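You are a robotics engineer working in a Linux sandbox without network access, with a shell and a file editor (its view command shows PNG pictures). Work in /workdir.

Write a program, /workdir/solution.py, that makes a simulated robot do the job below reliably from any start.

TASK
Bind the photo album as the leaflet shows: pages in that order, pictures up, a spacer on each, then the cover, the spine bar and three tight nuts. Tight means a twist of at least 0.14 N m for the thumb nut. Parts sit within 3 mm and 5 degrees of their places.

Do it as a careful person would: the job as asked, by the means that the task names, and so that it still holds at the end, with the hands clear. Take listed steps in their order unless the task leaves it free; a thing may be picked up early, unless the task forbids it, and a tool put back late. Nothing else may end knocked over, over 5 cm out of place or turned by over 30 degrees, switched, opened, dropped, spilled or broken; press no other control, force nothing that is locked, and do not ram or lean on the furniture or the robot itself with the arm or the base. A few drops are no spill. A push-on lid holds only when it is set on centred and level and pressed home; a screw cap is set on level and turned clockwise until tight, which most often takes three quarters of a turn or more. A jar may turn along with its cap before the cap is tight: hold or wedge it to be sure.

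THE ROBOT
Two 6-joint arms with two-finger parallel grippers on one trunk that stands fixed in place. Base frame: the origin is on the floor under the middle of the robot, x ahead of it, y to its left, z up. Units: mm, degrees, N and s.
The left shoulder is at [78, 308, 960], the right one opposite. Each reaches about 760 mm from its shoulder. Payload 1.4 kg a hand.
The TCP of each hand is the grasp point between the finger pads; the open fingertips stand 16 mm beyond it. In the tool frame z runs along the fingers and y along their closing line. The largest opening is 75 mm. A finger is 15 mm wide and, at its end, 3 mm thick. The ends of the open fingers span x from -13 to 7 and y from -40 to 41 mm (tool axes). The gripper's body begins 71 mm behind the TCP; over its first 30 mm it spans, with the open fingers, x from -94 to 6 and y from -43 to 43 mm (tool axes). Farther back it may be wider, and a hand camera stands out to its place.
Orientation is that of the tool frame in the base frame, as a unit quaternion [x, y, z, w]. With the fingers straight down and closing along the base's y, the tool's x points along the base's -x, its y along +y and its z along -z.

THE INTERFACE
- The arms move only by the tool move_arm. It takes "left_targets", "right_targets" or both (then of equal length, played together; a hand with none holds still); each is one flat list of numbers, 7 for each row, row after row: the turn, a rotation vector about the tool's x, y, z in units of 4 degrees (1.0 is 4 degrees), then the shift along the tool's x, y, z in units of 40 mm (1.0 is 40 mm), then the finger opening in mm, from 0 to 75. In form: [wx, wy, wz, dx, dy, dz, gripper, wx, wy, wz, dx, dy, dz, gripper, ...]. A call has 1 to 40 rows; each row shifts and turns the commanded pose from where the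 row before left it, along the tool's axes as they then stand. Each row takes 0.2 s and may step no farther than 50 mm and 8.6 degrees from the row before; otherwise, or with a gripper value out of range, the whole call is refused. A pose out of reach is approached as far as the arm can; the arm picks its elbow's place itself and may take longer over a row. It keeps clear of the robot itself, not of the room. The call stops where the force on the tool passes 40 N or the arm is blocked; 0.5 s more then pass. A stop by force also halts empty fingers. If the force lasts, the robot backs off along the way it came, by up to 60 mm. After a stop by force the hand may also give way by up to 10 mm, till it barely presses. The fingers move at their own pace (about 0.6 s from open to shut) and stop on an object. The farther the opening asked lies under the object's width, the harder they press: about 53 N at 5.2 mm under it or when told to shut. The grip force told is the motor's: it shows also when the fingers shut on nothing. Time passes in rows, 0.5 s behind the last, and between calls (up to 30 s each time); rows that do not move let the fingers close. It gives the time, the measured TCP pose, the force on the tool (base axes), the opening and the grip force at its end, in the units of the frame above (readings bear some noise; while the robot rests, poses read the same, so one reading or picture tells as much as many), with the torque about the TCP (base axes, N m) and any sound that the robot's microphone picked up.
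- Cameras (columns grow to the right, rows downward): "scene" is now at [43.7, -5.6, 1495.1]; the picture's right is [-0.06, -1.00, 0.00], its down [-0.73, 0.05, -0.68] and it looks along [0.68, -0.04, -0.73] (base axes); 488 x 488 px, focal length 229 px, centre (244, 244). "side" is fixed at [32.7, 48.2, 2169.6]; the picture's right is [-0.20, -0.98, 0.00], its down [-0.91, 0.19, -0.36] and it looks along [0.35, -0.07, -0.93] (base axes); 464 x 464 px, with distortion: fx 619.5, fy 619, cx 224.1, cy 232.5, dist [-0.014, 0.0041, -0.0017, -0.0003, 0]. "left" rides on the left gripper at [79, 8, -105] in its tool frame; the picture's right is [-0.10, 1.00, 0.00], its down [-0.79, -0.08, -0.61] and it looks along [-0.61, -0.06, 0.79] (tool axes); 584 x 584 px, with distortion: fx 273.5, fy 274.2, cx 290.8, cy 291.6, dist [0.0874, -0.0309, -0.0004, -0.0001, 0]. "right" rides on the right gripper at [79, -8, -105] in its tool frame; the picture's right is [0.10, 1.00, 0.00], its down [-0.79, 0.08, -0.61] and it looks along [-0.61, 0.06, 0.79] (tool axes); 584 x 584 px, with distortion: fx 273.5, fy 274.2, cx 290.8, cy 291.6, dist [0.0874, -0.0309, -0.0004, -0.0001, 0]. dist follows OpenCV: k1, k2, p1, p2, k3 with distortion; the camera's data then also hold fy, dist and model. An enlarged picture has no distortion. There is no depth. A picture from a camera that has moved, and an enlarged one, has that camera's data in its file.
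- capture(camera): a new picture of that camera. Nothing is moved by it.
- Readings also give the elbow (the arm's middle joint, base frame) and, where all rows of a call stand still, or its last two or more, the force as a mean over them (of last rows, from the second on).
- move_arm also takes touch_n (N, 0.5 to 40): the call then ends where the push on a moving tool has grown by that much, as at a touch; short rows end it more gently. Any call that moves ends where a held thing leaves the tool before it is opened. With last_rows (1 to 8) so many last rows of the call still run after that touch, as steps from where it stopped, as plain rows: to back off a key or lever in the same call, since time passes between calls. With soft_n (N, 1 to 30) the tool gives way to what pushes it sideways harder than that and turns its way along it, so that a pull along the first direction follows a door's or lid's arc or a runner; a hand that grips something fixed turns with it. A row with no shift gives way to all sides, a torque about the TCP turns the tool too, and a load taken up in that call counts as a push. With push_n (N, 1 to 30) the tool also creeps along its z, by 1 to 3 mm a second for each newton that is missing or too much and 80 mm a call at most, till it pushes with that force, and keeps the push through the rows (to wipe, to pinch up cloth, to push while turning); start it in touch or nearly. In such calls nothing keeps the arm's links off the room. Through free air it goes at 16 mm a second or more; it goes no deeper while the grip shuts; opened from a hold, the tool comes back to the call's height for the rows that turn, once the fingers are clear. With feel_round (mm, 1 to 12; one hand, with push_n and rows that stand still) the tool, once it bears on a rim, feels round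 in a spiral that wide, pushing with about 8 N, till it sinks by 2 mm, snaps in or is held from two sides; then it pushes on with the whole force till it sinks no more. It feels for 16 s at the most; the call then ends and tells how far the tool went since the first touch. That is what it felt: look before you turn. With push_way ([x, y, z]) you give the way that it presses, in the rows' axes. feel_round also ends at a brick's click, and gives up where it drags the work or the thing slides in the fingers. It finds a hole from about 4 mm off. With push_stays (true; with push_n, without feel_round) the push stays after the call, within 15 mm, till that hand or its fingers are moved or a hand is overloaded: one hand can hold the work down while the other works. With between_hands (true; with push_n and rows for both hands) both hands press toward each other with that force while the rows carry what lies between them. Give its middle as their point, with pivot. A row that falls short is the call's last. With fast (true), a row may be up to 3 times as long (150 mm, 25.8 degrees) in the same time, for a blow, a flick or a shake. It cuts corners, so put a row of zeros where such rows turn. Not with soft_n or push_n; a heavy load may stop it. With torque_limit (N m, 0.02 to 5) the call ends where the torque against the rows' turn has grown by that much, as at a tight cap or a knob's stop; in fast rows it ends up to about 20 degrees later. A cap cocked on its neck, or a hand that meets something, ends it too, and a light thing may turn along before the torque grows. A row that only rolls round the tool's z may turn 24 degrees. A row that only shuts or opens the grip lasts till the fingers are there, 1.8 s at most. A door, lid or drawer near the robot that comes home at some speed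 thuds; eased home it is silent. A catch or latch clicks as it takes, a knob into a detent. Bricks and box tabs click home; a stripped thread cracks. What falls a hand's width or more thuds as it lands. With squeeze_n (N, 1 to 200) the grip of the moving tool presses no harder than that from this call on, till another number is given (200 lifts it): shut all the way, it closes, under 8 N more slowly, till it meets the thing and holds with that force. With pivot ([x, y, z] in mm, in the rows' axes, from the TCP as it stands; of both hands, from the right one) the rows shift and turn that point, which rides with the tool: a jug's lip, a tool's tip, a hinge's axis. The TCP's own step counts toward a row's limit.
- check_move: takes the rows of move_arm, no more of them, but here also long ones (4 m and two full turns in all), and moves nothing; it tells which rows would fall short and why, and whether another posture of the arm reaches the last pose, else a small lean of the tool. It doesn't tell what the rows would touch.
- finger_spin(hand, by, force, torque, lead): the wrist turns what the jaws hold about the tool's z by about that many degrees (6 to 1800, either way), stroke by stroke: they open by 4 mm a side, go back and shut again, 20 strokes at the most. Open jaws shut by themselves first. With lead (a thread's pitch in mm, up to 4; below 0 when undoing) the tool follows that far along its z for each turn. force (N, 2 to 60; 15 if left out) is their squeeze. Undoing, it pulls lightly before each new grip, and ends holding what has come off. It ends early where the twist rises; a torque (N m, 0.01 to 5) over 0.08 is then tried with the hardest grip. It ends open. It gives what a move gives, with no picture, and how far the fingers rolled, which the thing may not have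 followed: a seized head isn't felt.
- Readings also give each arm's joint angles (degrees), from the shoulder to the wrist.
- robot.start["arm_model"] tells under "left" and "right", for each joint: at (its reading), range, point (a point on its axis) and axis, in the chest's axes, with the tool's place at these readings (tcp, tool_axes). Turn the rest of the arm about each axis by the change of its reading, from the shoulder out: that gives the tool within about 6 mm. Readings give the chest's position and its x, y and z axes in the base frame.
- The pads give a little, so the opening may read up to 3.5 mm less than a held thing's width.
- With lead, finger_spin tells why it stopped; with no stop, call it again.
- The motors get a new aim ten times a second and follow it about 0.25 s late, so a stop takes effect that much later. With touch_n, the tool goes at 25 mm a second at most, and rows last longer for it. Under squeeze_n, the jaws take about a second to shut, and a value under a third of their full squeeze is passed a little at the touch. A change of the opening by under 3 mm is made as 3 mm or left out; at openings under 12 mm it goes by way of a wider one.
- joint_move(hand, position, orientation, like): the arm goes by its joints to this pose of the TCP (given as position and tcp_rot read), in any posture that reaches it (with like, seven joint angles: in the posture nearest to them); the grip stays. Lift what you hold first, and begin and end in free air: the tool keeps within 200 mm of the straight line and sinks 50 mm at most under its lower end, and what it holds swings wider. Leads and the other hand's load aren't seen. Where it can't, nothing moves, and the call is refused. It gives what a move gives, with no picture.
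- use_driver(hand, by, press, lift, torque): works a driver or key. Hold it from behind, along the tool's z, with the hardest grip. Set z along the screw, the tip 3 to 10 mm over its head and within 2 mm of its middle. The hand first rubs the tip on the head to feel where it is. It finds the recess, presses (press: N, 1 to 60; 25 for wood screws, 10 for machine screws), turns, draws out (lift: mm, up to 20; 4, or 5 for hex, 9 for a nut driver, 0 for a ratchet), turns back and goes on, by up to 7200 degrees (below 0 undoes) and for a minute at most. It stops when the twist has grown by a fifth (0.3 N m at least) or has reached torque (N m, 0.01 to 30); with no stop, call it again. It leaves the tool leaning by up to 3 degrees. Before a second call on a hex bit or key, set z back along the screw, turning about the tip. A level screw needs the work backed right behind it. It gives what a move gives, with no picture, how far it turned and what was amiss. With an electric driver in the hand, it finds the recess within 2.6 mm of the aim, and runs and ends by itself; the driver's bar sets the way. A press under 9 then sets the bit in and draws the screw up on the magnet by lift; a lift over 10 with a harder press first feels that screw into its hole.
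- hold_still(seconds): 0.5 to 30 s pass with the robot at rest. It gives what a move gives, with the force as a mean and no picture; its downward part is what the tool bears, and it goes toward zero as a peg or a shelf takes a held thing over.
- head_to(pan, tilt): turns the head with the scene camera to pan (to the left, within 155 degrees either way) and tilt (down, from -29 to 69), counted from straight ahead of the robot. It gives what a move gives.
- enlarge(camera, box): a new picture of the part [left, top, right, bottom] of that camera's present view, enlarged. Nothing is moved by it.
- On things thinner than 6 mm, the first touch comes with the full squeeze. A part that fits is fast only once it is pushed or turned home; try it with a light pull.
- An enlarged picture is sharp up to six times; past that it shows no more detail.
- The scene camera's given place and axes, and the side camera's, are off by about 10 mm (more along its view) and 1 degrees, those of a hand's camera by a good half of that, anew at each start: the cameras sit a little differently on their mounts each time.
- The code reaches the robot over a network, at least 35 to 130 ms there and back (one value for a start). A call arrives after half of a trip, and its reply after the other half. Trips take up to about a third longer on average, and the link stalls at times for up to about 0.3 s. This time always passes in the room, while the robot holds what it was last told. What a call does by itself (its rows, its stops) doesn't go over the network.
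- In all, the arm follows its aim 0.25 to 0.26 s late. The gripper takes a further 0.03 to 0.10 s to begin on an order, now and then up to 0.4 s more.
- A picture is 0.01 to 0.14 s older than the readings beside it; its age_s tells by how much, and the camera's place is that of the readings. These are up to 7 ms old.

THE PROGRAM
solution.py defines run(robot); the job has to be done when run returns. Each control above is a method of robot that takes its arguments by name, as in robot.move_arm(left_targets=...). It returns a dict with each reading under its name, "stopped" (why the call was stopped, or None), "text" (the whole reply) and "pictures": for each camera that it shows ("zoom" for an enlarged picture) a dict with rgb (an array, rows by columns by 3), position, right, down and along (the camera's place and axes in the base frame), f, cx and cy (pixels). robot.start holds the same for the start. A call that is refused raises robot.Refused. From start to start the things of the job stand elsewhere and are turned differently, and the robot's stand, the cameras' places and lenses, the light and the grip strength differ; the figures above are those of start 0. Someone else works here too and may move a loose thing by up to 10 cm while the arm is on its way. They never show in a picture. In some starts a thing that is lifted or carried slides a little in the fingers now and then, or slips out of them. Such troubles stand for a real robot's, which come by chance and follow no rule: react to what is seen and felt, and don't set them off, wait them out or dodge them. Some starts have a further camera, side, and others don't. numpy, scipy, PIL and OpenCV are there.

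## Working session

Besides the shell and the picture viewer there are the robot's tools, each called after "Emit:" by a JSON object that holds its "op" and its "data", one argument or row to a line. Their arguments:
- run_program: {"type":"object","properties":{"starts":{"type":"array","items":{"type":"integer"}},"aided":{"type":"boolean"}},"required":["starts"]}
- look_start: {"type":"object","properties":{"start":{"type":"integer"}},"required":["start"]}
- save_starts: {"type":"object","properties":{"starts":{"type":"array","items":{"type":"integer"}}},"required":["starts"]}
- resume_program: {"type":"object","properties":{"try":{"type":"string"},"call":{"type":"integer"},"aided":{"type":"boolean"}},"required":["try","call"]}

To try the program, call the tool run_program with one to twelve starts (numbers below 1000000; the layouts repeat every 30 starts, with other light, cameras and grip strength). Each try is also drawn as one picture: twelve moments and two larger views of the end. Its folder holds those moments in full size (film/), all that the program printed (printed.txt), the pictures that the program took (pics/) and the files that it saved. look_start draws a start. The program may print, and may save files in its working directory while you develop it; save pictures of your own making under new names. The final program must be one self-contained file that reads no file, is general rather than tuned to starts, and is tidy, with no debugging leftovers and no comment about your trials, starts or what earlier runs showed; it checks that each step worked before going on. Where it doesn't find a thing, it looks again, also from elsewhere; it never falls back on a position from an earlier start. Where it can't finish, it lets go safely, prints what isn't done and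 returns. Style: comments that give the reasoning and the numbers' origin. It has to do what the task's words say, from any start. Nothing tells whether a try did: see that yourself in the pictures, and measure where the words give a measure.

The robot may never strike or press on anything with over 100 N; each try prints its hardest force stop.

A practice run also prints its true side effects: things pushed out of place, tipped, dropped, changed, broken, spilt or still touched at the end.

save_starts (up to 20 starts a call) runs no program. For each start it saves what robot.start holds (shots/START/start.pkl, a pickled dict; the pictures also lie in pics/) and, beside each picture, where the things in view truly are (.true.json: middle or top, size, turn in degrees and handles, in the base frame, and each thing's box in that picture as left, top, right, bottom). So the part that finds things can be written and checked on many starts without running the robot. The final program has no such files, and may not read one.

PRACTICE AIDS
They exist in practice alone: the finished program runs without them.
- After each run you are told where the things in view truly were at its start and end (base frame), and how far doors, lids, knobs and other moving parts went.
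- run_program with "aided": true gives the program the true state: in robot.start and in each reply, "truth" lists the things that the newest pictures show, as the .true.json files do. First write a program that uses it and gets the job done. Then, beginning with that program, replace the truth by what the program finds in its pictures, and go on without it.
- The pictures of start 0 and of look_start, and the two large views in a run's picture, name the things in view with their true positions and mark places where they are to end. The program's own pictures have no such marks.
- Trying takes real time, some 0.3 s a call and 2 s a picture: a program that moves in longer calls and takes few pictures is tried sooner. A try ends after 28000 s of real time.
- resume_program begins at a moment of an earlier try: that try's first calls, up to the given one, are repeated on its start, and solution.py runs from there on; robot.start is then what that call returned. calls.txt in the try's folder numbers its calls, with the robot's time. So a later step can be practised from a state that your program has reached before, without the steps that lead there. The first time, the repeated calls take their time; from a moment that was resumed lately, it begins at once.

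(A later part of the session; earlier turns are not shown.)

```bash
cd /workdir; cat > t.py <<'E'
import pickle,json,numpy as np,glob
for i in range(40):
    s=pickle.load(open(f'shots/{i}/start.pkl','rb'))
    th={}
    for f in glob.glob(f'shots/{i}/pics/*.true.json'):
        for t in json.load(open(f))['things']:
            th[(t['name'],tuple(t['centre']))]=t
    print('==',i,list(s['pictures']),s['left_position'],s['right_position'],s['chest position'],s['head pan, tilt'], s['pictures']['scene']['rgb'].shape,s['pictures']['left']['rgb'].shape, s['pictures']['scene']['f'],s['pictures']['left']['f'])
    L=sorted(th.values(),key=lambda t:t['centre'][1])
    print('  pages:',[(t['name'].split()[0][:3],*map(int,t['centre']),int(t['yaw']),t['tilt']) for t in L if 'album' in t['name']], {tuple(t['size']) for t in L if 'album' in t['name']})
    print('  strips:',[(t['name'][:3],*map(int,t['centre']),int(t['yaw'])) for t in L if 'sp' in t['name']], {tuple(t['size']) for t in L if 'sp' in t['name']})
    print('  other:',[(t['name'],*map(int,t['centre']),t['size']) for t in L if 'sp' not in t['name'] and 'album' not in t['name']])
E
python3 t.py
```

```text
== 0 ['scene', 'right', 'left', 'side'] [287.2, 426.3, 985.9] [233.1, -497.7, 987.7] [0.1, 0.0, 959.9] [-3.6, 47.1] (488, 488, 3) (584, 584, 3) 229.2 273.5
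  pages: [('ora', 520, -431, 824, 90, 91), ('blu', 520, -397, 824, 90, 91), ('yel', 520, -363, 824, 90, 91), ('alb', 520, -330, 818, 90, 90), ('pur', 520, -295, 824, 90, 91), ('red', 520, -261, 824, 90, 91), ('gre', 520, -227, 824, 90, 91)] {(153.0, 170.0, 5.0), (140.0, 170.0, 5.0)}
  strips: [('spa', 530, 123, 756, -90), ('spa', 530, 167, 756, -90), ('spa', 530, 211, 756, -90), ('spa', 530, 255, 756, -90), ('spa', 530, 299, 756, -90), ('spa', 530, 343, 756, -90), ('spi', 530, 387, 758, -90)] {(22.0, 170.0, 6.0), (22.0, 170.0, 3.0)}
  other: [('thumb nut', 469, -88, 747, [20.0, 20.0, 14.0]), ('thumb nut', 392, -51, 747, [20.0, 20.0, 14.0])]
== 1 ['scene', 'right', 'left', 'side'] [269.1, 45.5, 988.5] [230.3, -500.9, 988.3] [-0.1, -0.2, 959.9] [-6.6, 68.0] (488, 488, 3) (584, 584, 3) 187.7 273.5
  pages: [('ora', 420, -431, 824, 90, 91), ('blu', 420, -397, 824, 90, 91), ('yel', 420, -363, 824, 90, 91), ('alb', 420, -330, 818, 90, 90), ('pur', 420, -295, 824, 90, 91), ('red', 420, -261, 824, 90, 91), ('gre', 420, -227, 824, 90, 91)] {(153.0, 170.0, 5.0), (140.0, 170.0, 5.0)}
  strips: [('spa', 430, 123, 756, -90), ('spa', 430, 167, 756, -90), ('spa', 430, 211, 756, -90), ('spa', 430, 255, 756, -90), ('spa', 430, 299, 756, -90), ('spa', 430, 343, 756, -90), ('spi', 430, 387, 758, -90)] {(22.0, 170.0, 6.0), (22.0, 170.0, 3.0)}
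  other: [('thumb nut', 355, 10, 747, [20.0, 20.0, 14.0]), ('thumb nut', 338, 67, 747, [20.0, 20.0, 14.0])]
== 2 ['scene', 'right', 'left', 'side'] [316.6, 106.6, 988.6] [251.9, -473.0, 987.7] [-0.0, 0.1, 959.8] [0.2, 57.7] (488, 488, 3) (584, 584, 3) 216.3 273.5
  pages: [('ora', 420, -381, 824, 90, 91), ('blu', 420, -347, 824, 90, 91), ('yel', 420, -313, 824, 90, 91), ('alb', 420, -280, 818, 90, 90), ('pur', 420, -245, 824, 90, 91), ('red', 420, -211, 824, 90, 91), ('gre', 420, -177, 824, 90, 91)] {(153.0, 170.0, 5.0), (140.0, 170.0, 5.0)}
  strips: [('spa', 430, 173, 756, -90), ('spa', 430, 217, 756, -90), ('spa', 430, 261, 756, -90), ('spa', 430, 305, 756, -90), ('spa', 430, 349, 756, -90), ('spa', 430, 393, 756, -90), ('spi', 430, 437, 758, -90)] {(22.0, 170.0, 6.0), (22.0, 170.0, 3.0)}
  other: [('thumb nut', 330, 101, 747, [20.0, 20.0, 14.0]), ('thumb nut', 302, 213, 747, [20.0, 20.0, 14.0])]
== 3 ['scene', 'right', 'left', 'side'] [291.2, 415.7, 987.5] [222.5, -501.3, 988.0] [0.1, -0.1, 960.0] [-9.3, 55.8] (488, 488, 3) (584, 584, 3) 198.8 273.5
  pages: [('ora', 420, -481, 824, 90, 91), ('blu', 420, -447, 824, 90, 91), ('yel', 420, -413, 824, 90, 91), ('alb', 420, -380, 818, 90, 90), ('pur', 420, -345, 824, 90, 91), ('red', 420, -311, 824, 90, 91), ('gre', 420, -277, 824, 90, 91)] {(153.0, 170.0, 5.0), (140.0, 170.0, 5.0)}
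  strips: [('spa', 430, 73, 756, -90), ('spa', 430, 117, 756, -90), ('spa', 430, 161, 756, -90), ('spa', 430, 205, 756, -90), ('spa', 430, 249, 756, -90), ('spa', 430, 293, 756, -90), ('spi', 430, 337, 758, -90)] {(22.0, 170.0, 6.0), (22.0, 170.0, 3.0)}
  other: [('thumb nut', 247, 243, 747, [20.0, 20.0, 14.0]), ('thumb nut', 431, 393, 747, [20.0, 20.0, 14.0])]
== 4 ['scene', 'right', 'left', 'side'] [266.6, 61.5, 988.4] [221.2, -507.4, 986.7] [0.0, -0.1, 959.9] [-5.3, 62.5] (488, 488, 3) (584, 584, 3) 246.4 273.5
  pages: [('ora', 420, -431, 824, 90, 91), ('blu', 420, -397, 824, 90, 91), ('yel', 420, -363, 824, 90, 91), ('alb', 420, -330, 818, 90, 90), ('pur', 420, -295, 824, 90, 91), ('red', 420, -261, 824, 90, 91), ('gre', 420, -227, 824, 90, 91)] {(153.0, 170.0, 5.0), (140.0, 170.0, 5.0)}
  strips: [('spa', 430, 123, 756, -90), ('spa', 430, 167, 756, -90), ('spa', 430, 211, 756, -90), ('spa', 430, 255, 756, -90), ('spa', 430, 299, 756, -90), ('spa', 430, 343, 756, -90), ('spi', 430, 387, 758, -90)] {(22.0, 170.0, 6.0), (22.0, 170.0, 3.0)}
  other: [('thumb nut', 305, -98, 747, [20.0, 20.0, 14.0]), ('thumb nut', 369, -26, 747, [20.0, 20.0, 14.0])]
== 5 ['scene', 'right', 'left', 'side'] [254.2, 470.9, 986.5] [268.8, -455.2, 986.8] [-0.1, -0.2, 960.0] [4.4, 59.4] (488, 488, 3) (584, 584, 3) 237.8 273.5
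  pages: [('ora', 520, -331, 824, 90, 91), ('blu', 520, -297, 824, 90, 91), ('yel', 520, -263, 824, 90, 91), ('alb', 520, -230, 818, 90, 90), ('pur', 520, -195, 824, 90, 91), ('red', 520, -161, 824, 90, 91), ('gre', 520, -127, 824, 90, 91)] {(153.0, 170.0, 5.0), (140.0, 170.0, 5.0)}
  strips: [('spa', 530, 223, 756, -90), ('spa', 530, 267, 756, -90), ('spa', 530, 311, 756, -90), ('spa', 530, 355, 756, -90), ('spa', 530, 399, 756, -90), ('spa', 530, 443, 756, -90), ('spi', 530, 487, 758, -90)] {(22.0, 170.0, 6.0), (22.0, 170.0, 3.0)}
  other: [('thumb nut', 397, 110, 747, [20.0, 20.0, 14.0]), ('thumb nut', 342, 192, 747, [20.0, 20.0, 14.0])]
== 6 ['scene', 'right', 'left', 'side'] [273.9, 444.6, 986.1] [247.3, -476.8, 986.5] [0.0, -0.1, 959.9] [0.7, 57.0] (488, 488, 3) (584, 584, 3) 210.5 273.5
  pages: [('ora', 470, -381, 824, 90, 91), ('blu', 470, -347, 824, 90, 91), ('yel', 470, -313, 824, 90, 91), ('alb', 470, -280, 818, 90, 90), ('pur', 470, -245, 824, 90, 91), ('red', 470, -211, 824, 90, 91), ('gre', 470, -177, 824, 90, 91)] {(153.0, 170.0, 5.0), (140.0, 170.0, 5.0)}
  strips: [('spa', 480, 173, 756, -90), ('spa', 480, 217, 756, -90), ('spa', 480, 261, 756, -90), ('spa', 480, 305, 756, -90), ('spa', 480, 349, 756, -90), ('spa', 480, 393, 756, -90), ('spi', 480, 437, 758, -90)] {(22.0, 170.0, 6.0), (22.0, 170.0, 3.0)}
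  other: [('thumb nut', 384, 3, 747, [20.0, 20.0, 14.0]), ('thumb nut', 328, 101, 747, [20.0, 20.0, 14.0])]
== 7 ['scene', 'right', 'left', 'side'] [292.4, 416.9, 985.8] [224.4, -504.4, 988.1] [-0.0, -0.0, 959.8] [-3.2, 55.4] (488, 488, 3) (584, 584, 3) 237.0 273.5
  pages: [('ora', 470, -431, 824, 90, 91), ('blu', 470, -397, 824, 90, 91), ('yel', 470, -363, 824, 90, 91), ('alb', 470, -330, 818, 90, 90), ('pur', 470, -295, 824, 90, 91), ('red', 470, -261, 824, 90, 91), ('gre', 470, -227, 824, 90, 91)] {(153.0, 170.0, 5.0), (140.0, 170.0, 5.0)}
  strips: [('spa', 480, 123, 756, -90), ('spa', 480, 167, 756, -90), ('spa', 480, 211, 756, -90), ('spa', 480, 255, 756, -90), ('spa', 480, 299, 756, -90), ('spa', 480, 343, 756, -90), ('spi', 480, 387, 758, -90)] {(22.0, 170.0, 6.0), (22.0, 170.0, 3.0)}
  other: [('thumb nut', 310, -122, 747, [20.0, 20.0, 14.0]), ('thumb nut', 307, 175, 747, [20.0, 20.0, 14.0])]
== 8 ['scene', 'right', 'left', 'side'] [274.2, 445.1, 985.6] [300.8, -143.9, 988.0] [0.0, 0.0, 960.1] [-1.8, 56.1] (488, 488, 3) (584, 584, 3) 207.3 273.5
  pages: [('ora', 420, -381, 824, 90, 91), ('blu', 420, -347, 824, 90, 91), ('yel', 420, -313, 824, 90, 91), ('alb', 420, -280, 818, 90, 90), ('pur', 420, -245, 824, 90, 91), ('red', 420, -211, 824, 90, 91), ('gre', 420, -177, 824, 90, 91)] {(153.0, 170.0, 5.0), (140.0, 170.0, 5.0)}
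  strips: [('spa', 430, 173, 756, -90), ('spa', 430, 217, 756, -90), ('spa', 430, 261, 756, -90), ('spa', 430, 305, 756, -90), ('spa', 430, 349, 756, -90), ('spa', 430, 393, 756, -90), ('spi', 430, 437, 758, -90)] {(22.0, 170.0, 6.0), (22.0, 170.0, 3.0)}
  other: [('thumb nut', 248, 252, 747, [20.0, 20.0, 14.0]), ('thumb nut', 296, 311, 747, [20.0, 20.0, 14.0])]
== 9 ['scene', 'right', 'left', 'side'] [299.8, 149.2, 987.9] [283.5, -432.7, 985.1] [0.1, -0.0, 959.9] [3.8, 59.7] (488, 488, 3) (584, 584, 3) 188.6 273.5
  pages: [('ora', 470, -331, 824, 90, 91), ('blu', 470, -297, 824, 90, 91), ('yel', 470, -263, 824, 90, 91), ('alb', 470, -230, 818, 90, 90), ('pur', 470, -195, 824, 90, 91), ('red', 470, -161, 824, 90, 91), ('gre', 470, -127, 824, 90, 91)] {(153.0, 170.0, 5.0), (140.0, 170.0, 5.0)}
  strips: [('spa', 480, 223, 756, -90), ('spa', 480, 267, 756, -90), ('spa', 480, 311, 756, -90), ('spa', 480, 355, 756, -90), ('spa', 480, 399, 756, -90), ('spa', 480, 443, 756, -90), ('spi', 480, 487, 758, -90)] {(22.0, 170.0, 6.0), (22.0, 170.0, 3.0)}
  other: [('thumb nut', 366, 364, 747, [20.0, 20.0, 14.0]), ('thumb nut', 249, 408, 747, [20.0, 20.0, 14.0])]
== 10 ['scene', 'right', 'left', 'side'] [289.5, 419.2, 985.9] [226.0, -497.6, 988.0] [0.1, -0.1, 960.2] [-6.1, 63.3] (488, 488, 3) (584, 584, 3) 215.4 273.5
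  pages: [('ora', 420, -431, 824, 90, 91), ('blu', 420, -397, 824, 90, 91), ('yel', 420, -363, 824, 90, 91), ('alb', 420, -330, 818, 90, 90), ('pur', 420, -295, 824, 90, 91), ('red', 420, -261, 824, 90, 91), ('gre', 420, -227, 824, 90, 91)] {(153.0, 170.0, 5.0), (140.0, 170.0, 5.0)}
  strips: [('spa', 430, 123, 756, -90), ('spa', 430, 167, 756, -90), ('spa', 430, 211, 756, -90), ('spa', 430, 255, 756, -90), ('spa', 430, 299, 756, -90), ('spa', 430, 343, 756, -90), ('spi', 430, 387, 758, -90)] {(22.0, 170.0, 6.0), (22.0, 170.0, 3.0)}
  other: [('thumb nut', 254, -5, 747, [20.0, 20.0, 14.0]), ('thumb nut', 276, 264, 747, [20.0, 20.0, 14.0])]
== 11 ['scene', 'right', 'left', 'side'] [256.8, 467.5, 986.6] [267.9, -458.3, 987.5] [0.0, 0.0, 959.9] [2.6, 50.3] (488, 488, 3) (584, 584, 3) 213.0 273.5
  pages: [('ora', 520, -331, 824, 90, 91), ('blu', 520, -297, 824, 90, 91), ('yel', 520, -263, 824, 90, 91), ('alb', 520, -230, 818, 90, 90), ('pur', 520, -195, 824, 90, 91), ('red', 520, -161, 824, 90, 91), ('gre', 520, -127, 824, 90, 91)] {(153.0, 170.0, 5.0), (140.0, 170.0, 5.0)}
  strips: [('spa', 530, 223, 756, -90), ('spa', 530, 267, 756, -90), ('spa', 530, 311, 756, -90), ('spa', 530, 355, 756, -90), ('spa', 530, 399, 756, -90), ('spa', 530, 443, 756, -90), ('spi', 530, 487, 758, -90)] {(22.0, 170.0, 6.0), (22.0, 170.0, 3.0)}
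  other: [('thumb nut', 480, 57, 747, [20.0, 20.0, 14.0]), ('thumb nut', 367, 314, 747, [20.0, 20.0, 14.0])]
== 12 ['scene', 'right', 'left', 'side'] [255.1, 467.7, 1008.7] [269.2, -457.1, 986.7] [-0.0, -0.0, 960.1] [6.7, 48.9] (488, 488, 3) (584, 584, 3) 202.3 273.5
  pages: [('ora', 470, -331, 824, 90, 91), ('blu', 470, -297, 824, 90, 91), ('yel', 470, -263, 824, 90, 91), ('alb', 470, -230, 818, 90, 90), ('pur', 470, -195, 824, 90, 91), ('red', 470, -161, 824, 90, 91), ('gre', 470, -127, 824, 90, 91)] {(153.0, 170.0, 5.0), (140.0, 170.0, 5.0)}
  strips: [('spa', 480, 223, 756, -90), ('spa', 480, 267, 756, -90), ('spa', 480, 311, 756, -90), ('spa', 480, 355, 756, -90), ('spa', 480, 399, 756, -90), ('spa', 480, 443, 756, -90), ('spi', 480, 487, 758, -90)] {(22.0, 170.0, 6.0), (22.0, 170.0, 3.0)}
  other: [('thumb nut', 372, 76, 747, [20.0, 20.0, 14.0]), ('thumb nut', 437, 167, 747, [20.0, 20.0, 14.0])]
== 13 ['scene', 'right', 'left', 'side'] [239.0, 487.3, 987.1] [280.8, -433.5, 986.1] [0.2, 0.1, 959.8] [13.7, 52.4] (488, 488, 3) (584, 584, 3) 183.1 273.5
  pages: [('ora', 520, -281, 824, 90, 91), ('blu', 520, -247, 824, 90, 91), ('yel', 520, -213, 824, 90, 91), ('alb', 520, -180, 818, 90, 90), ('pur', 520, -145, 824, 90, 91), ('red', 520, -111, 824, 90, 91), ('gre', 520, -77, 824, 90, 91)] {(153.0, 170.0, 5.0), (140.0, 170.0, 5.0)}
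  strips: [('spa', 530, 273, 756, -90), ('spa', 530, 317, 756, -90), ('spa', 530, 361, 756, -90), ('spa', 530, 405, 756, -90), ('spa', 530, 449, 756, -90), ('spa', 530, 493, 756, -90), ('spi', 530, 537, 758, -90)] {(22.0, 170.0, 6.0), (22.0, 170.0, 3.0)}
  other: [('thumb nut', 460, 81, 747, [20.0, 20.0, 14.0]), ('thumb nut', 454, 148, 747, [20.0, 20.0, 14.0])]
== 14 ['scene', 'right', 'left', 'side'] [293.2, 416.8, 986.5] [332.9, -210.0, 988.0] [0.0, -0.2, 960.0] [-6.0, 60.0] (488, 488, 3) (584, 584, 3) 193.2 273.5
  pages: [('ora', 470, -431, 824, 90, 91), ('blu', 470, -397, 824, 90, 91), ('yel', 470, -363, 824, 90, 91), ('alb', 470, -330, 818, 90, 90), ('pur', 470, -295, 824, 90, 91), ('red', 470, -261, 824, 90, 91), ('gre', 470, -227, 824, 90, 91)] {(153.0, 170.0, 5.0), (140.0, 170.0, 5.0)}
  strips: [('spa', 480, 123, 756, -90), ('spa', 480, 167, 756, -90), ('spa', 480, 211, 756, -90), ('spa', 480, 255, 756, -90), ('spa', 480, 299, 756, -90), ('spa', 480, 343, 756, -90), ('spi', 480, 387, 758, -90)] {(22.0, 170.0, 6.0), (22.0, 170.0, 3.0)}
  other: [('thumb nut', 337, -140, 747, [20.0, 20.0, 14.0]), ('thumb nut', 330, 62, 747, [20.0, 20.0, 14.0])]
== 15 ['scene', 'right', 'left', 'side'] [286.3, 427.1, 995.0] [233.3, -492.9, 987.3] [0.1, 0.0, 959.9] [-6.0, 55.2] (488, 488, 3) (584, 584, 3) 253.2 273.5
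  pages: [('ora', 470, -431, 824, 90, 91), ('blu', 470, -397, 824, 90, 91), ('yel', 470, -363, 824, 90, 91), ('alb', 470, -330, 818, 90, 90), ('pur', 470, -295, 824, 90, 91), ('red', 470, -261, 824, 90, 91), ('gre', 470, -227, 824, 90, 91)] {(153.0, 170.0, 5.0), (140.0, 170.0, 5.0)}
  strips: [('spa', 480, 123, 756, -90), ('spa', 480, 167, 756, -90), ('spa', 480, 211, 756, -90), ('spa', 480, 255, 756, -90), ('spa', 480, 299, 756, -90), ('spa', 480, 343, 756, -90), ('spi', 480, 387, 758, -90)] {(22.0, 170.0, 6.0), (22.0, 170.0, 3.0)}
  other: [('thumb nut', 583, 0, 747, [20.0, 20.0, 14.0]), ('thumb nut', 348, 301, 747, [20.0, 20.0, 14.0])]
== 16 ['scene', 'right', 'left', 'side'] [243.7, 484.1, 987.8] [278.0, -439.4, 986.4] [-0.1, -0.1, 960.1] [10.9, 57.6] (488, 488, 3) (584, 584, 3) 185.8 273.5
  pages: [('ora', 470, -281, 824, 90, 91), ('blu', 470, -247, 824, 90, 91), ('yel', 470, -213, 824, 90, 91), ('alb', 470, -180, 818, 90, 90), ('pur', 470, -145, 824, 90, 91), ('red', 470, -111, 824, 90, 91), ('gre', 470, -77, 824, 90, 91)] {(153.0, 170.0, 5.0), (140.0, 170.0, 5.0)}
  strips: [('spa', 480, 273, 756, -90), ('spa', 480, 317, 756, -90), ('spa', 480, 361, 756, -90), ('spa', 480, 405, 756, -90), ('spa', 480, 449, 756, -90), ('spa', 480, 493, 756, -90), ('spi', 480, 537, 758, -90)] {(22.0, 170.0, 6.0), (22.0, 170.0, 3.0)}
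  other: [('thumb nut', 325, 4, 747, [20.0, 20.0, 14.0]), ('thumb nut', 416, 113, 747, [20.0, 20.0, 14.0])]
== 17 ['scene', 'right', 'left', 'side'] [315.3, 109.7, 988.3] [264.8, -462.3, 986.4] [0.1, -0.2, 959.9] [-1.0, 59.4] (488, 488, 3) (584, 584, 3) 247.9 273.5
  pages: [('ora', 520, -381, 824, 90, 91), ('blu', 520, -347, 824, 90, 91), ('yel', 520, -313, 824, 90, 91), ('alb', 520, -280, 818, 90, 90), ('pur', 520, -245, 824, 90, 91), ('red', 520, -211, 824, 90, 91), ('gre', 520, -177, 824, 90, 91)] {(153.0, 170.0, 5.0), (140.0, 170.0, 5.0)}
  strips: [('spa', 530, 173, 756, -90), ('spa', 530, 217, 756, -90), ('spa', 530, 261, 756, -90), ('spa', 530, 305, 756, -90), ('spa', 530, 349, 756, -90), ('spa', 530, 393, 756, -90), ('spi', 530, 437, 758, -90)] {(22.0, 170.0, 6.0), (22.0, 170.0, 3.0)}
  other: [('thumb nut', 356, 139, 747, [20.0, 20.0, 14.0]), ('thumb nut', 401, 293, 747, [20.0, 20.0, 14.0])]
== 18 ['scene', 'right', 'left', 'side'] [302.1, 143.9, 987.9] [272.1, -454.3, 987.1] [-0.1, 0.2, 960.0] [5.8, 57.2] (488, 488, 3) (584, 584, 3) 243.3 273.5
  pages: [('ora', 470, -331, 824, 90, 91), ('blu', 470, -297, 824, 90, 91), ('yel', 470, -263, 824, 90, 91), ('alb', 470, -230, 818, 90, 90), ('pur', 470, -195, 824, 90, 91), ('red', 470, -161, 824, 90, 91), ('gre', 470, -127, 824, 90, 91)] {(153.0, 170.0, 5.0), (140.0, 170.0, 5.0)}
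  strips: [('spa', 480, 223, 756, -90), ('spa', 480, 267, 756, -90), ('spa', 480, 311, 756, -90), ('spa', 480, 355, 756, -90), ('spa', 480, 399, 756, -90), ('spa', 480, 443, 756, -90), ('spi', 480, 487, 758, -90)] {(22.0, 170.0, 6.0), (22.0, 170.0, 3.0)}
< truncated lines 76-87 >
..., ('spa', 480, 311, 756, -90), ('spa', 480, 355, 756, -90), ('spa', 480, 399, 756, -90), ('spa', 480, 443, 756, -90), ('spi', 480, 487, 758, -90)] {(22.0, 170.0, 6.0), (22.0, 170.0, 3.0)}
  other: [('thumb nut', 401, 63, 747, [20.0, 20.0, 14.0]), ('thumb nut', 305, 436, 747, [20.0, 20.0, 14.0])]
== 22 ['scene', 'right', 'left', 'side'] [287.8, 425.4, 986.0] [232.0, -499.4, 1016.9] [-0.1, -0.1, 960.1] [-5.3, 63.8] (488, 488, 3) (584, 584, 3) 249.8 273.5
  pages: [('ora', 520, -431, 824, 90, 91), ('blu', 520, -397, 824, 90, 91), ('yel', 520, -363, 824, 90, 91), ('alb', 520, -330, 818, 90, 90), ('pur', 520, -295, 824, 90, 91), ('red', 520, -261, 824, 90, 91), ('gre', 520, -227, 824, 90, 91)] {(153.0, 170.0, 5.0), (140.0, 170.0, 5.0)}
  strips: [('spa', 530, 123, 756, -90), ('spa', 530, 167, 756, -90), ('spa', 530, 211, 756, -90), ('spa', 530, 255, 756, -90), ('spa', 530, 299, 756, -90), ('spa', 530, 343, 756, -90), ('spi', 530, 387, 758, -90)] {(22.0, 170.0, 6.0), (22.0, 170.0, 3.0)}
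  other: [('thumb nut', 471, -89, 747, [20.0, 20.0, 14.0]), ('thumb nut', 328, 233, 747, [20.0, 20.0, 14.0])]
== 23 ['scene', 'right', 'left', 'side'] [250.6, 106.9, 1024.9] [266.4, -455.5, 1018.5] [0.1, 0.0, 960.0] [1.6, 66.6] (488, 488, 3) (584, 584, 3) 190.9 273.5
  pages: [('ora', 420, -331, 824, 90, 91), ('blu', 420, -297, 824, 90, 91), ('yel', 420, -263, 824, 90, 91), ('alb', 420, -230, 818, 90, 90), ('pur', 420, -195, 824, 90, 91), ('red', 420, -161, 824, 90, 91), ('gre', 420, -127, 824, 90, 91)] {(153.0, 170.0, 5.0), (140.0, 170.0, 5.0)}
  strips: [('spa', 430, 223, 756, -90), ('spa', 430, 267, 756, -90), ('spa', 430, 311, 756, -90), ('spa', 430, 355, 756, -90), ('spa', 430, 399, 756, -90), ('spa', 430, 443, 756, -90), ('spi', 430, 487, 758, -90)] {(22.0, 170.0, 6.0), (22.0, 170.0, 3.0)}
  other: [('thumb nut', 266, 46, 747, [20.0, 20.0, 14.0]), ('thumb nut', 204, 292, 747, [20.0, 20.0, 14.0])]
== 24 ['scene', 'right', 'left', 'side'] [254.7, 473.4, 985.9] [270.7, -454.4, 987.1] [-0.0, -0.1, 959.9] [3.4, 52.3] (488, 488, 3) (584, 584, 3) 194.4 273.5
  pages: [('ora', 470, -331, 824, 90, 91), ('blu', 470, -297, 824, 90, 91), ('yel', 470, -263, 824, 90, 91), ('alb', 470, -230, 818, 90, 90), ('pur', 470, -195, 824, 90, 91), ('red', 470, -161, 824, 90, 91), ('gre', 470, -127, 824, 90, 91)] {(153.0, 170.0, 5.0), (140.0, 170.0, 5.0)}
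  strips: [('spa', 480, 223, 756, -90), ('spa', 480, 267, 756, -90), ('spa', 480, 311, 756, -90), ('spa', 480, 355, 756, -90), ('spa', 480, 399, 756, -90), ('spa', 480, 443, 756, -90), ('spi', 480, 487, 758, -90)] {(22.0, 170.0, 6.0), (22.0, 170.0, 3.0)}
  other: [('thumb nut', 420, 115, 747, [20.0, 20.0, 14.0]), ('thumb nut', 259, 287, 747, [20.0, 20.0, 14.0])]
== 25 ['scene', 'right', 'left', 'side'] [254.5, 474.6, 986.9] [269.8, -450.4, 985.0] [-0.2, 0.1, 960.1] [7.4, 65.7] (488, 488, 3) (584, 584, 3) 182.2 273.5
  pages: [('ora', 470, -331, 824, 90, 91), ('blu', 470, -297, 824, 90, 91), ('yel', 470, -263, 824, 90, 91), ('alb', 470, -230, 818, 90, 90), ('pur', 470, -195, 824, 90, 91), ('red', 470, -161, 824, 90, 91), ('gre', 470, -127, 824, 90, 91)] {(153.0, 170.0, 5.0), (140.0, 170.0, 5.0)}
  strips: [('spa', 480, 223, 756, -90), ('spa', 480, 267, 756, -90), ('spa', 480, 311, 756, -90), ('spa', 480, 355, 756, -90), ('spa', 480, 399, 756, -90), ('spa', 480, 443, 756, -90), ('spi', 480, 487, 758, -90)] {(22.0, 170.0, 6.0), (22.0, 170.0, 3.0)}
  other: [('thumb nut', 389, 30, 747, [20.0, 20.0, 14.0]), ('thumb nut', 360, 136, 747, [20.0, 20.0, 14.0])]
== 26 ['scene', 'right', 'left', 'side'] [281.2, 435.9, 1027.2] [239.6, -486.4, 986.1] [-0.1, -0.1, 960.0] [-2.7, 61.2] (488, 488, 3) (584, 584, 3) 204.6 273.5
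  pages: [('ora', 520, -431, 824, 90, 91), ('blu', 520, -397, 824, 90, 91), ('yel', 520, -363, 824, 90, 91), ('alb', 520, -330, 818, 90, 90), ('pur', 520, -295, 824, 90, 91), ('red', 520, -261, 824, 90, 91), ('gre', 520, -227, 824, 90, 91)] {(153.0, 170.0, 5.0), (140.0, 170.0, 5.0)}
  strips: [('spa', 530, 123, 756, -90), ('spa', 530, 167, 756, -90), ('spa', 530, 211, 756, -90), ('spa', 530, 255, 756, -90), ('spa', 530, 299, 756, -90), ('spa', 530, 343, 756, -90), ('spi', 530, 387, 758, -90)] {(22.0, 170.0, 6.0), (22.0, 170.0, 3.0)}
  other: [('thumb nut', 443, 54, 747, [20.0, 20.0, 14.0]), ('thumb nut', 403, 111, 747, [20.0, 20.0, 14.0])]
== 27 ['scene', 'right', 'left', 'side'] [275.7, 444.9, 1021.3] [249.2, -480.0, 986.3] [-0.1, 0.0, 960.0] [0.8, 54.2] (488, 488, 3) (584, 584, 3) 221.1 273.5
  pages: [('ora', 470, -381, 824, 90, 91), ('blu', 470, -347, 824, 90, 91), ('yel', 470, -313, 824, 90, 91), ('alb', 470, -280, 818, 90, 90), ('pur', 470, -245, 824, 90, 91), ('red', 470, -211, 824, 90, 91), ('gre', 470, -177, 824, 90, 91)] {(153.0, 170.0, 5.0), (140.0, 170.0, 5.0)}
  strips: [('spa', 480, 173, 756, -90), ('spa', 480, 217, 756, -90), ('spa', 480, 261, 756, -90), ('spa', 480, 305, 756, -90), ('spa', 480, 349, 756, -90), ('spa', 480, 393, 756, -90), ('spi', 480, 437, 758, -90)] {(22.0, 170.0, 6.0), (22.0, 170.0, 3.0)}
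  other: [('thumb nut', 271, 2, 747, [20.0, 20.0, 14.0]), ('thumb nut', 605, 468, 747, [20.0, 20.0, 14.0])]
== 28 ['scene', 'right', 'left', 'side'] [213.4, 510.7, 987.6] [298.4, -405.3, 985.1] [-0.1, -0.1, 959.9] [13.9, 49.8] (488, 488, 3) (584, 584, 3) 193.5 273.5
  pages: [('ora', 520, -281, 824, 90, 91), ('blu', 520, -247, 824, 90, 91), ('yel', 520, -213, 824, 90, 91), ('alb', 520, -180, 818, 90, 90), ('pur', 520, -145, 824, 90, 91), ('red', 520, -111, 824, 90, 91), ('gre', 520, -77, 824, 90, 91)] {(153.0, 170.0, 5.0), (140.0, 170.0, 5.0)}
  strips: [('spa', 530, 273, 756, -90), ('spa', 530, 317, 756, -90), ('spa', 530, 361, 756, -90), ('spa', 530, 405, 756, -90), ('spa', 530, 449, 756, -90), ('spa', 530, 493, 756, -90), ('spi', 530, 537, 758, -90)] {(22.0, 170.0, 6.0), (22.0, 170.0, 3.0)}
  other: [('thumb nut', 417, 57, 747, [20.0, 20.0, 14.0]), ('thumb nut', 426, 628, 747, [20.0, 20.0, 14.0])]
== 29 ['scene', 'right', 'left', 'side'] [288.0, 424.7, 987.8] [230.3, -494.5, 987.9] [-0.2, 0.0, 959.9] [-5.8, 67.3] (488, 488, 3) (584, 584, 3) 201.4 273.5
  pages: [('ora', 470, -431, 824, 90, 91), ('blu', 470, -397, 824, 90, 91), ('yel', 470, -363, 824, 90, 91), ('alb', 470, -330, 818, 90, 90), ('pur', 470, -295, 824, 90, 91), ('red', 470, -261, 824, 90, 91), ('gre', 470, -227, 824, 90, 91)] {(153.0, 170.0, 5.0), (140.0, 170.0, 5.0)}
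  strips: [('spa', 480, 123, 756, -90), ('spa', 480, 167, 756, -90), ('spa', 480, 211, 756, -90), ('spa', 480, 255, 756, -90), ('spa', 480, 299, 756, -90), ('spa', 480, 343, 756, -90), ('spi', 480, 387, 758, -90)] {(22.0, 170.0, 6.0), (22.0, 170.0, 3.0)}
  other: [('thumb nut', 308, -55, 747, [20.0, 20.0, 14.0]), ('thumb nut', 262, 13, 747, [20.0, 20.0, 14.0])]
== 30 ['scene', 'right', 'left', 'side'] [287.3, 426.9, 985.9] [231.5, -493.3, 987.3] [0.1, 0.1, 960.0] [-6.6, 64.5] (488, 488, 3) (584, 584, 3) 190.9 273.5
  pages: [('ora', 520, -431, 824, 90, 91), ('blu', 520, -397, 824, 90, 91), ('yel', 520, -363, 824, 90, 91), ('alb', 520, -330, 818, 90, 90), ('pur', 520, -295, 824, 90, 91), ('red', 520, -261, 824, 90, 91), ('gre', 520, -227, 824, 90, 91)] {(153.0, 170.0, 5.0), (140.0, 170.0, 5.0)}
  strips: [('spa', 530, 123, 756, -90), ('spa', 530, 167, 756, -90), ('spa', 530, 211, 756, -90), ('spa', 530, 255, 756, -90), ('spa', 530, 299, 756, -90), ('spa', 530, 343, 756, -90), ('spi', 530, 387, 758, -90)] {(22.0, 170.0, 6.0), (22.0, 170.0, 3.0)}
  other: [('thumb nut', 469, -88, 747, [20.0, 20.0, 14.0]), ('thumb nut', 392, -51, 747, [20.0, 20.0, 14.0])]
== 31 ['scene', 'right', 'left', 'side'] [289.4, 422.1, 987.0] [229.6, -500.4, 988.5] [0.1, 0.0, 960.0] [-8.3, 54.7] (488, 488, 3) (584, 584, 3) 183.8 273.5
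  pages: [('ora', 420, -431, 824, 90, 91), ('blu', 420, -397, 824, 90, 91), ('yel', 420, -363, 824, 90, 91), ('alb', 420, -330, 818, 90, 90), ('pur', 420, -295, 824, 90, 91), ('red', 420, -261, 824, 90, 91), ('gre', 420, -227, 824, 90, 91)] {(153.0, 170.0, 5.0), (140.0, 170.0, 5.0)}
  strips: [('spa', 430, 123, 756, -90), ('spa', 430, 167, 756, -90), ('spa', 430, 211, 756, -90), ('spa', 430, 255, 756, -90), ('spa', 430, 299, 756, -90), ('spa', 430, 343, 756, -90), ('spi', 430, 387, 758, -90)] {(22.0, 170.0, 6.0), (22.0, 170.0, 3.0)}
  other: [('thumb nut', 355, 10, 747, [20.0, 20.0, 14.0]), ('thumb nut', 339, 67, 747, [20.0, 20.0, 14.0])]
== 32 ['scene', 'right', 'left', 'side'] [312.7, 115.4, 988.4] [310.6, -124.0, 988.1] [0.0, 0.1, 960.0] [0.7, 61.0] (488, 488, 3) (584, 584, 3) 213.3 273.5
  pages: [('ora', 420, -381, 824, 90, 91), ('blu', 420, -347, 824, 90, 91), ('yel', 420, -313, 824, 90, 91), ('alb', 420, -280, 818, 90, 90), ('pur', 420, -245, 824, 90, 91), ('red', 420, -211, 824, 90, 91), ('gre', 420, -177, 824, 90, 91)] {(153.0, 170.0, 5.0), (140.0, 170.0, 5.0)}
  strips: [('spa', 430, 173, 756, -90), ('spa', 430, 217, 756, -90), ('spa', 430, 261, 756, -90), ('spa', 430, 305, 756, -90), ('spa', 430, 349, 756, -90), ('spa', 430, 393, 756, -90), ('spi', 430, 437, 758, -90)] {(22.0, 170.0, 6.0), (22.0, 170.0, 3.0)}
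  other: [('thumb nut', 330, 101, 747, [20.0, 20.0, 14.0]), ('thumb nut', 302, 213, 747, [20.0, 20.0, 14.0])]
== 33 ['scene', 'right', 'left', 'side'] [293.5, 415.7, 987.3] [319.2, -232.8, 988.4] [-0.1, 0.0, 960.1] [-7.8, 65.1] (488, 488, 3) (584, 584, 3) 237.3 273.5
  pages: [('ora', 420, -481, 824, 90, 91), ('blu', 420, -447, 824, 90, 91), ('yel', 420, -413, 824, 90, 91), ('alb', 420, -380, 818, 90, 90), ('pur', 420, -345, 824, 90, 91), ('red', 420, -311, 824, 90, 91), ('gre', 420, -277, 824, 90, 91)] {(153.0, 170.0, 5.0), (140.0, 170.0, 5.0)}
  strips: [('spa', 430, 73, 756, -90), ('spa', 430, 117, 756, -90), ('spa', 430, 161, 756, -90), ('spa', 430, 205, 756, -90), ('spa', 430, 249, 756, -90), ('spa', 430, 293, 756, -90), ('spi', 430, 337, 758, -90)] {(22.0, 170.0, 6.0), (22.0, 170.0, 3.0)}
  other: [('thumb nut', 247, 243, 747, [20.0, 20.0, 14.0]), ('thumb nut', 431, 393, 747, [20.0, 20.0, 14.0])]
== 34 ['scene', 'right', 'left', 'side'] [292.6, 412.6, 986.5] [274.2, -189.2, 1019.6] [0.1, 0.0, 960.1] [-3.7, 57.8] (488, 488, 3) (584, 584, 3) 184.6 273.5
  pages: [('ora', 420, -431, 824, 90, 91), ('blu', 420, -397, 824, 90, 91), ('yel', 420, -363, 824, 90, 91), ('alb', 420, -330, 818, 90, 90), ('pur', 420, -295, 824, 90, 91), ('red', 420, -261, 824, 90, 91), ('gre', 420, -227, 824, 90, 91)] {(153.0, 170.0, 5.0), (140.0, 170.0, 5.0)}
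  strips: [('spa', 430, 123, 756, -90), ('spa', 430, 167, 756, -90), ('spa', 430, 211, 756, -90), ('spa', 430, 255, 756, -90), ('spa', 430, 299, 756, -90), ('spa', 430, 343, 756, -90), ('spi', 430, 387, 758, -90)] {(22.0, 170.0, 6.0), (22.0, 170.0, 3.0)}
  other: [('thumb nut', 305, -98, 747, [20.0, 20.0, 14.0]), ('thumb nut', 369, -26, 747, [20.0, 20.0, 14.0])]
== 35 ['scene', 'right', 'left', 'side'] [256.4, 473.2, 986.9] [268.2, -454.9, 986.5] [0.0, 0.0, 959.8] [4.9, 60.7] (488, 488, 3) (584, 584, 3) 246.2 273.5
  pages: [('ora', 520, -331, 824, 90, 91), ('blu', 520, -297, 824, 90, 91), ('yel', 520, -263, 824, 90, 91), ('alb', 520, -230, 818, 90, 90), ('pur', 520, -195, 824, 90, 91), ('red', 520, -161, 824, 90, 91), ('gre', 520, -127, 824, 90, 91)] {(153.0, 170.0, 5.0), (140.0, 170.0, 5.0)}
  strips: [('spa', 530, 223, 756, -90), ('spa', 530, 267, 756, -90), ('spa', 530, 311, 756, -90), ('spa', 530, 355, 756, -90), ('spa', 530, 399, 756, -90), ('spa', 530, 443, 756, -90), ('spi', 530, 487, 758, -90)] {(22.0, 170.0, 6.0), (22.0, 170.0, 3.0)}
  other: [('thumb nut', 397, 110, 747, [20.0, 20.0, 14.0]), ('thumb nut', 342, 192, 747, [20.0, 20.0, 14.0])]
== 36 ['scene', 'right', 'left', 'side'] [311.2, 119.1, 988.4] [249.5, -478.7, 986.6] [-0.1, -0.2, 959.8] [3.0, 65.4] (488, 488, 3) (584, 584, 3) 187.9 273.5
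  pages: [('ora', 470, -381, 824, 90, 91), ('blu', 470, -347, 824, 90, 91), ('yel', 470, -313, 824, 90, 91), ('alb', 470, -280, 818, 90, 90), ('pur', 470, -245, 824, 90, 91), ('red', 470, -211, 824, 90, 91), ('gre', 470, -177, 824, 90, 91)] {(153.0, 170.0, 5.0), (140.0, 170.0, 5.0)}
  strips: [('spa', 480, 173, 756, -90), ('spa', 480, 217, 756, -90), ('spa', 480, 261, 756, -90), ('spa', 480, 305, 756, -90), ('spa', 480, 349, 756, -90), ('spa', 480, 393, 756, -90), ('spi', 480, 437, 758, -90)] {(22.0, 170.0, 6.0), (22.0, 170.0, 3.0)}
  other: [('thumb nut', 384, 3, 747, [20.0, 20.0, 14.0]), ('thumb nut', 328, 101, 747, [20.0, 20.0, 14.0])]
== 37 ['scene', 'right', 'left', 'side'] [289.5, 415.1, 985.3] [224.4, -506.4, 987.9] [0.1, 0.1, 959.8] [-4.0, 56.1] (488, 488, 3) (584, 584, 3) 204.4 273.5
  pages: [('ora', 470, -431, 824, 90, 91), ('blu', 470, -397, 824, 90, 91), ('yel', 470, -363, 824, 90, 91), ('alb', 470, -330, 818, 90, 90), ('pur', 470, -295, 824, 90, 91), ('red', 470, -261, 824, 90, 91), ('gre', 470, -227, 824, 90, 91)] {(153.0, 170.0, 5.0), (140.0, 170.0, 5.0)}
  strips: [('spa', 480, 123, 756, -90), ('spa', 480, 167, 756, -90), ('spa', 480, 211, 756, -90), ('spa', 480, 255, 756, -90), ('spa', 480, 299, 756, -90), ('spa', 480, 343, 756, -90), ('spi', 480, 387, 758, -90)] {(22.0, 170.0, 6.0), (22.0, 170.0, 3.0)}
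  other: [('thumb nut', 310, -122, 747, [20.0, 20.0, 14.0]), ('thumb nut', 307, 175, 747, [20.0, 20.0, 14.0])]
== 38 ['scene', 'right', 'left', 'side'] [314.2, 108.7, 987.9] [248.6, -479.3, 986.2] [-0.0, -0.1, 960.0] [-0.1, 62.3] (488, 488, 3) (584, 584, 3) 236.0 273.5
  pages: [('ora', 420, -381, 824, 90, 91), ('blu', 420, -347, 824, 90, 91), ('yel', 420, -313, 824, 90, 91), ('alb', 420, -280, 818, 90, 90), ('pur', 420, -245, 824, 90, 91), ('red', 420, -211, 824, 90, 91), ('gre', 420, -177, 824, 90, 91)] {(153.0, 170.0, 5.0), (140.0, 170.0, 5.0)}
  strips: [('spa', 430, 173, 756, -90), ('spa', 430, 217, 756, -90), ('spa', 430, 261, 756, -90), ('spa', 430, 305, 756, -90), ('spa', 430, 349, 756, -90), ('spa', 430, 393, 756, -90), ('spi', 430, 437, 758, -90)] {(22.0, 170.0, 6.0), (22.0, 170.0, 3.0)}
  other: [('thumb nut', 248, 252, 747, [20.0, 20.0, 14.0]), ('thumb nut', 296, 311, 747, [20.0, 20.0, 14.0])]
== 39 ['scene', 'right', 'left', 'side'] [237.6, 489.5, 1027.8] [284.1, -434.8, 986.0] [-0.0, 0.1, 960.1] [6.2, 65.8] (488, 488, 3) (584, 584, 3) 245.1 273.5
  pages: [('ora', 470, -331, 824, 90, 91), ('blu', 470, -297, 824, 90, 91), ('yel', 470, -263, 824, 90, 91), ('alb', 470, -230, 818, 90, 90), ('pur', 470, -195, 824, 90, 91), ('red', 470, -161, 824, 90, 91), ('gre', 470, -127, 824, 90, 91)] {(153.0, 170.0, 5.0), (140.0, 170.0, 5.0)}
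  strips: [('spa', 480, 223, 756, -90), ('spa', 480, 267, 756, -90), ('spa', 480, 311, 756, -90), ('spa', 480, 355, 756, -90), ('spa', 480, 399, 756, -90), ('spa', 480, 443, 756, -90), ('spi', 480, 487, 758, -90)] {(22.0, 170.0, 6.0), (22.0, 170.0, 3.0)}
  other: [('thumb nut', 366, 364, 747, [20.0, 20.0, 14.0]), ('thumb nut', 249, 408, 747, [20.0, 20.0, 14.0])]
```

```bash
cd /workdir; mkdir -p v; cat > t.py <<'E'
from PIL import Image
W=Image.new('RGB',(488*4,488*3))
for k,i in enumerate([1,2,3,5,8,9,13,15,20,23,27,28]):
    W.paste(Image.open(f'shots/{i}/pics/000_scene.png'),((k%4)*488,(k//4)*488))
W.save('v/a.png')
E
python3 t.py
```

```text
(no output)
```

View /workdir/v/a.png

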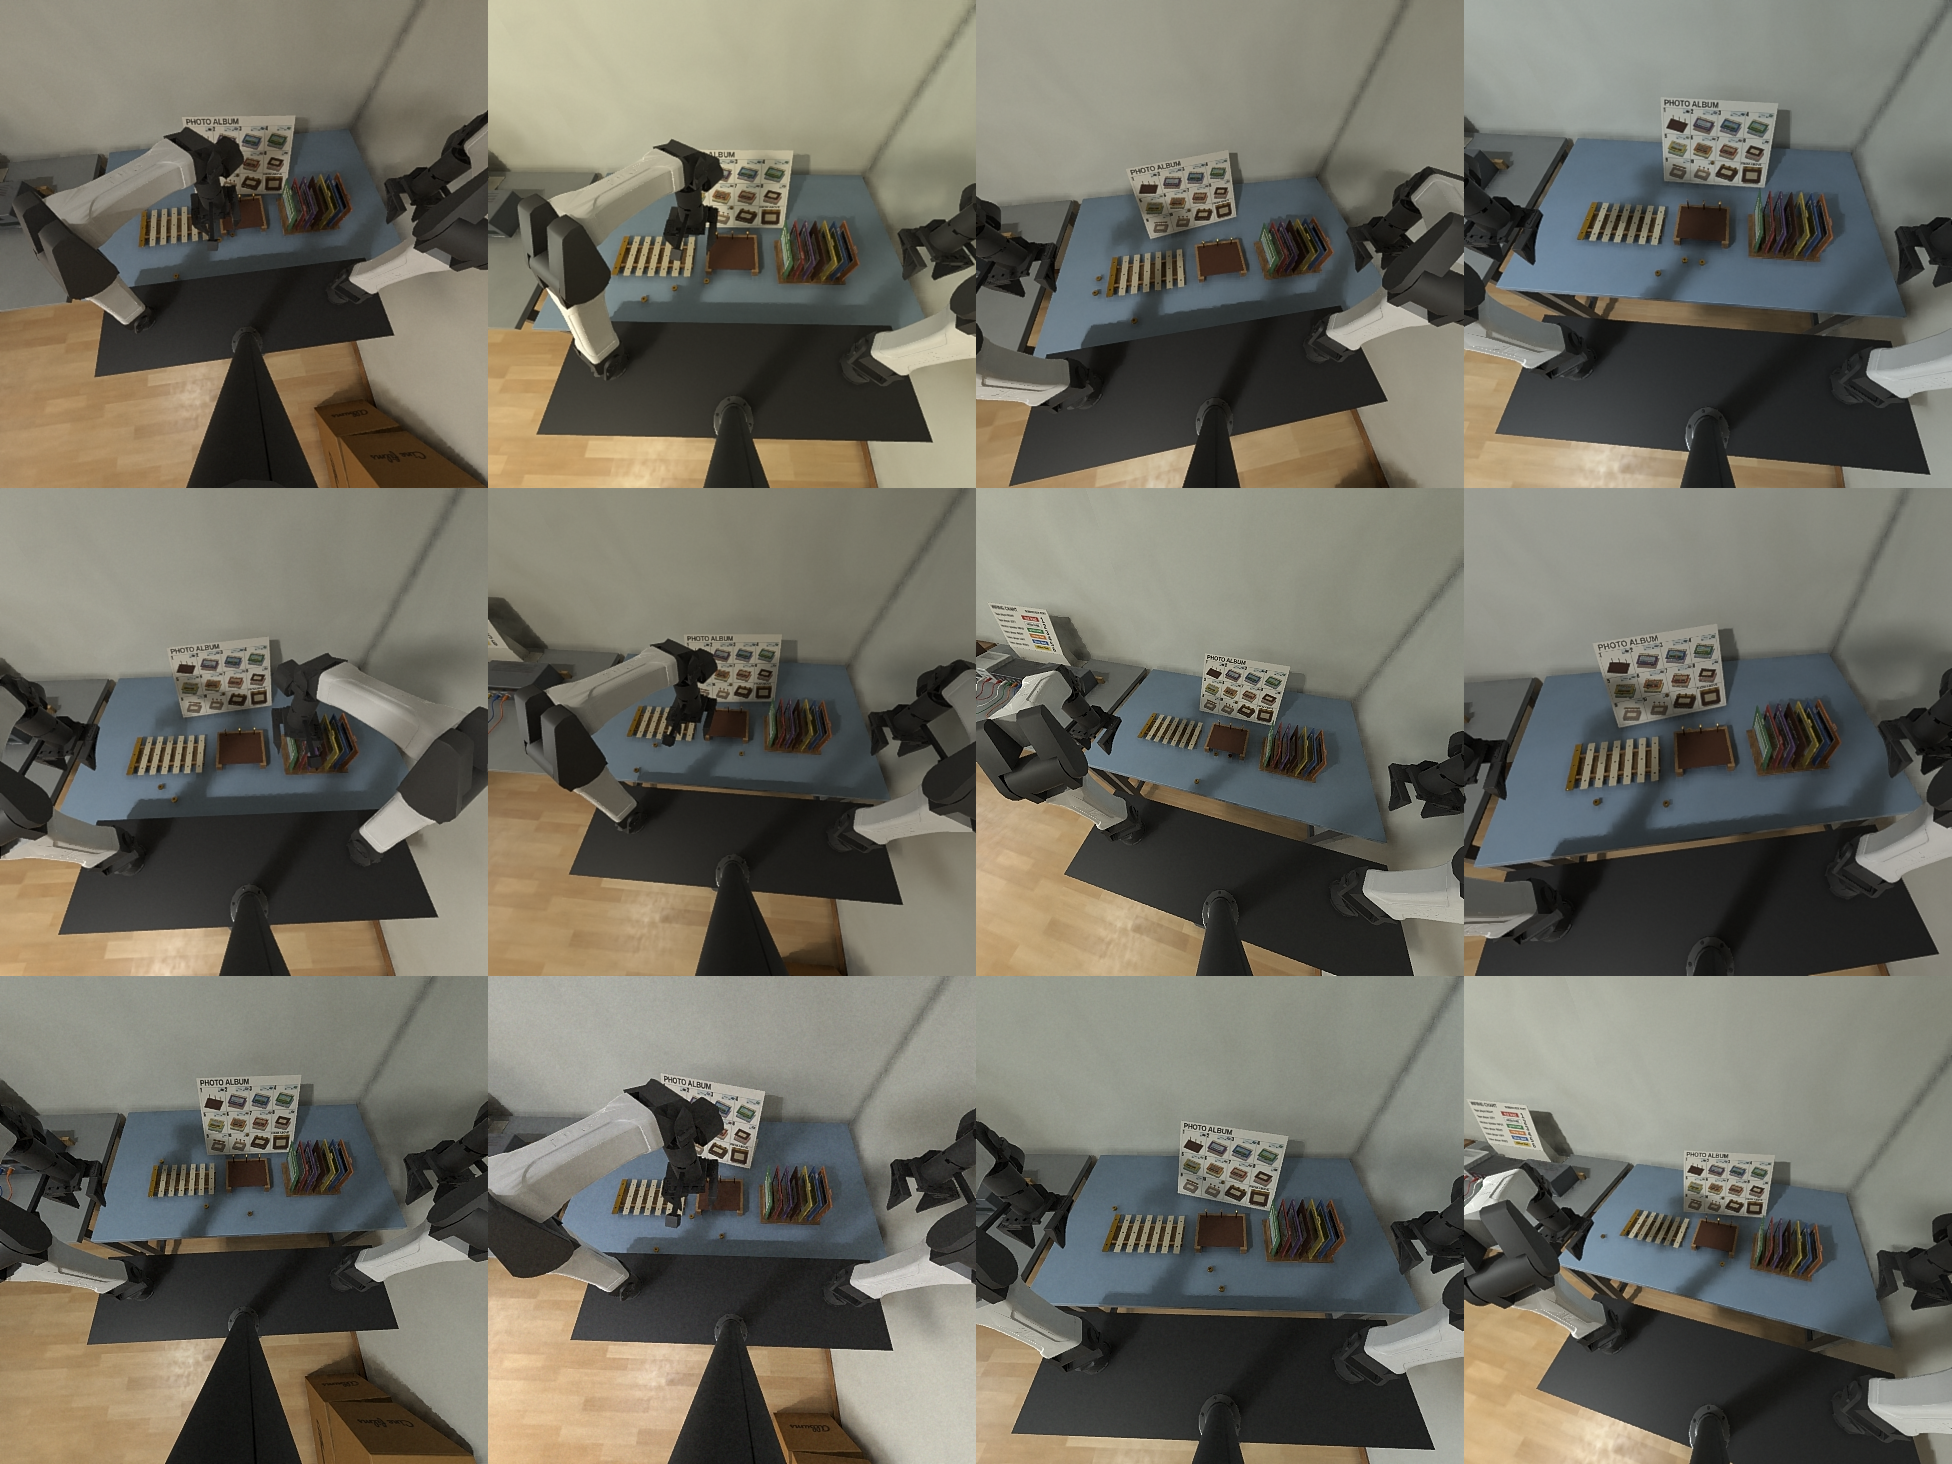

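```bash
cd /workdir; cat > solution.py <<'E'
import numpy as np
def proj(p,X):
    d=np.asarray(X,float)-p['position']
    return np.array([p['cx']+p['f']*d@p['right']/(d@p['along']),p['cy']+p['f']*d@p['down']/(d@p['along'])])
def run(robot):
    r=robot.head_to(pan=0,tilt=50)
    print(r['text'], list(r['pictures']))
    p=robot.capture(camera='scene')['pictures']['scene']
    for X,h in (([720,50,850],60),([720,100,880],30),([720,0,880],30),([720,100,800],30),([720,0,800],30),([520,50,760],40),([520,-230,800],55),([530,350,760],55),([380,130,747],40)):
        u,v=proj(p,X)
        r=robot.enlarge(camera='scene',box=[u-h,v-h,u+h,v+h])
        z=r['pictures']['zoom']
        print({k:(v.shape if k=='rgb' else v) for k,v in z.items()})
    print(r['text'])
    print(r.keys())
    print(robot.start.get('truth'))
E
```

```text
(no output)
```

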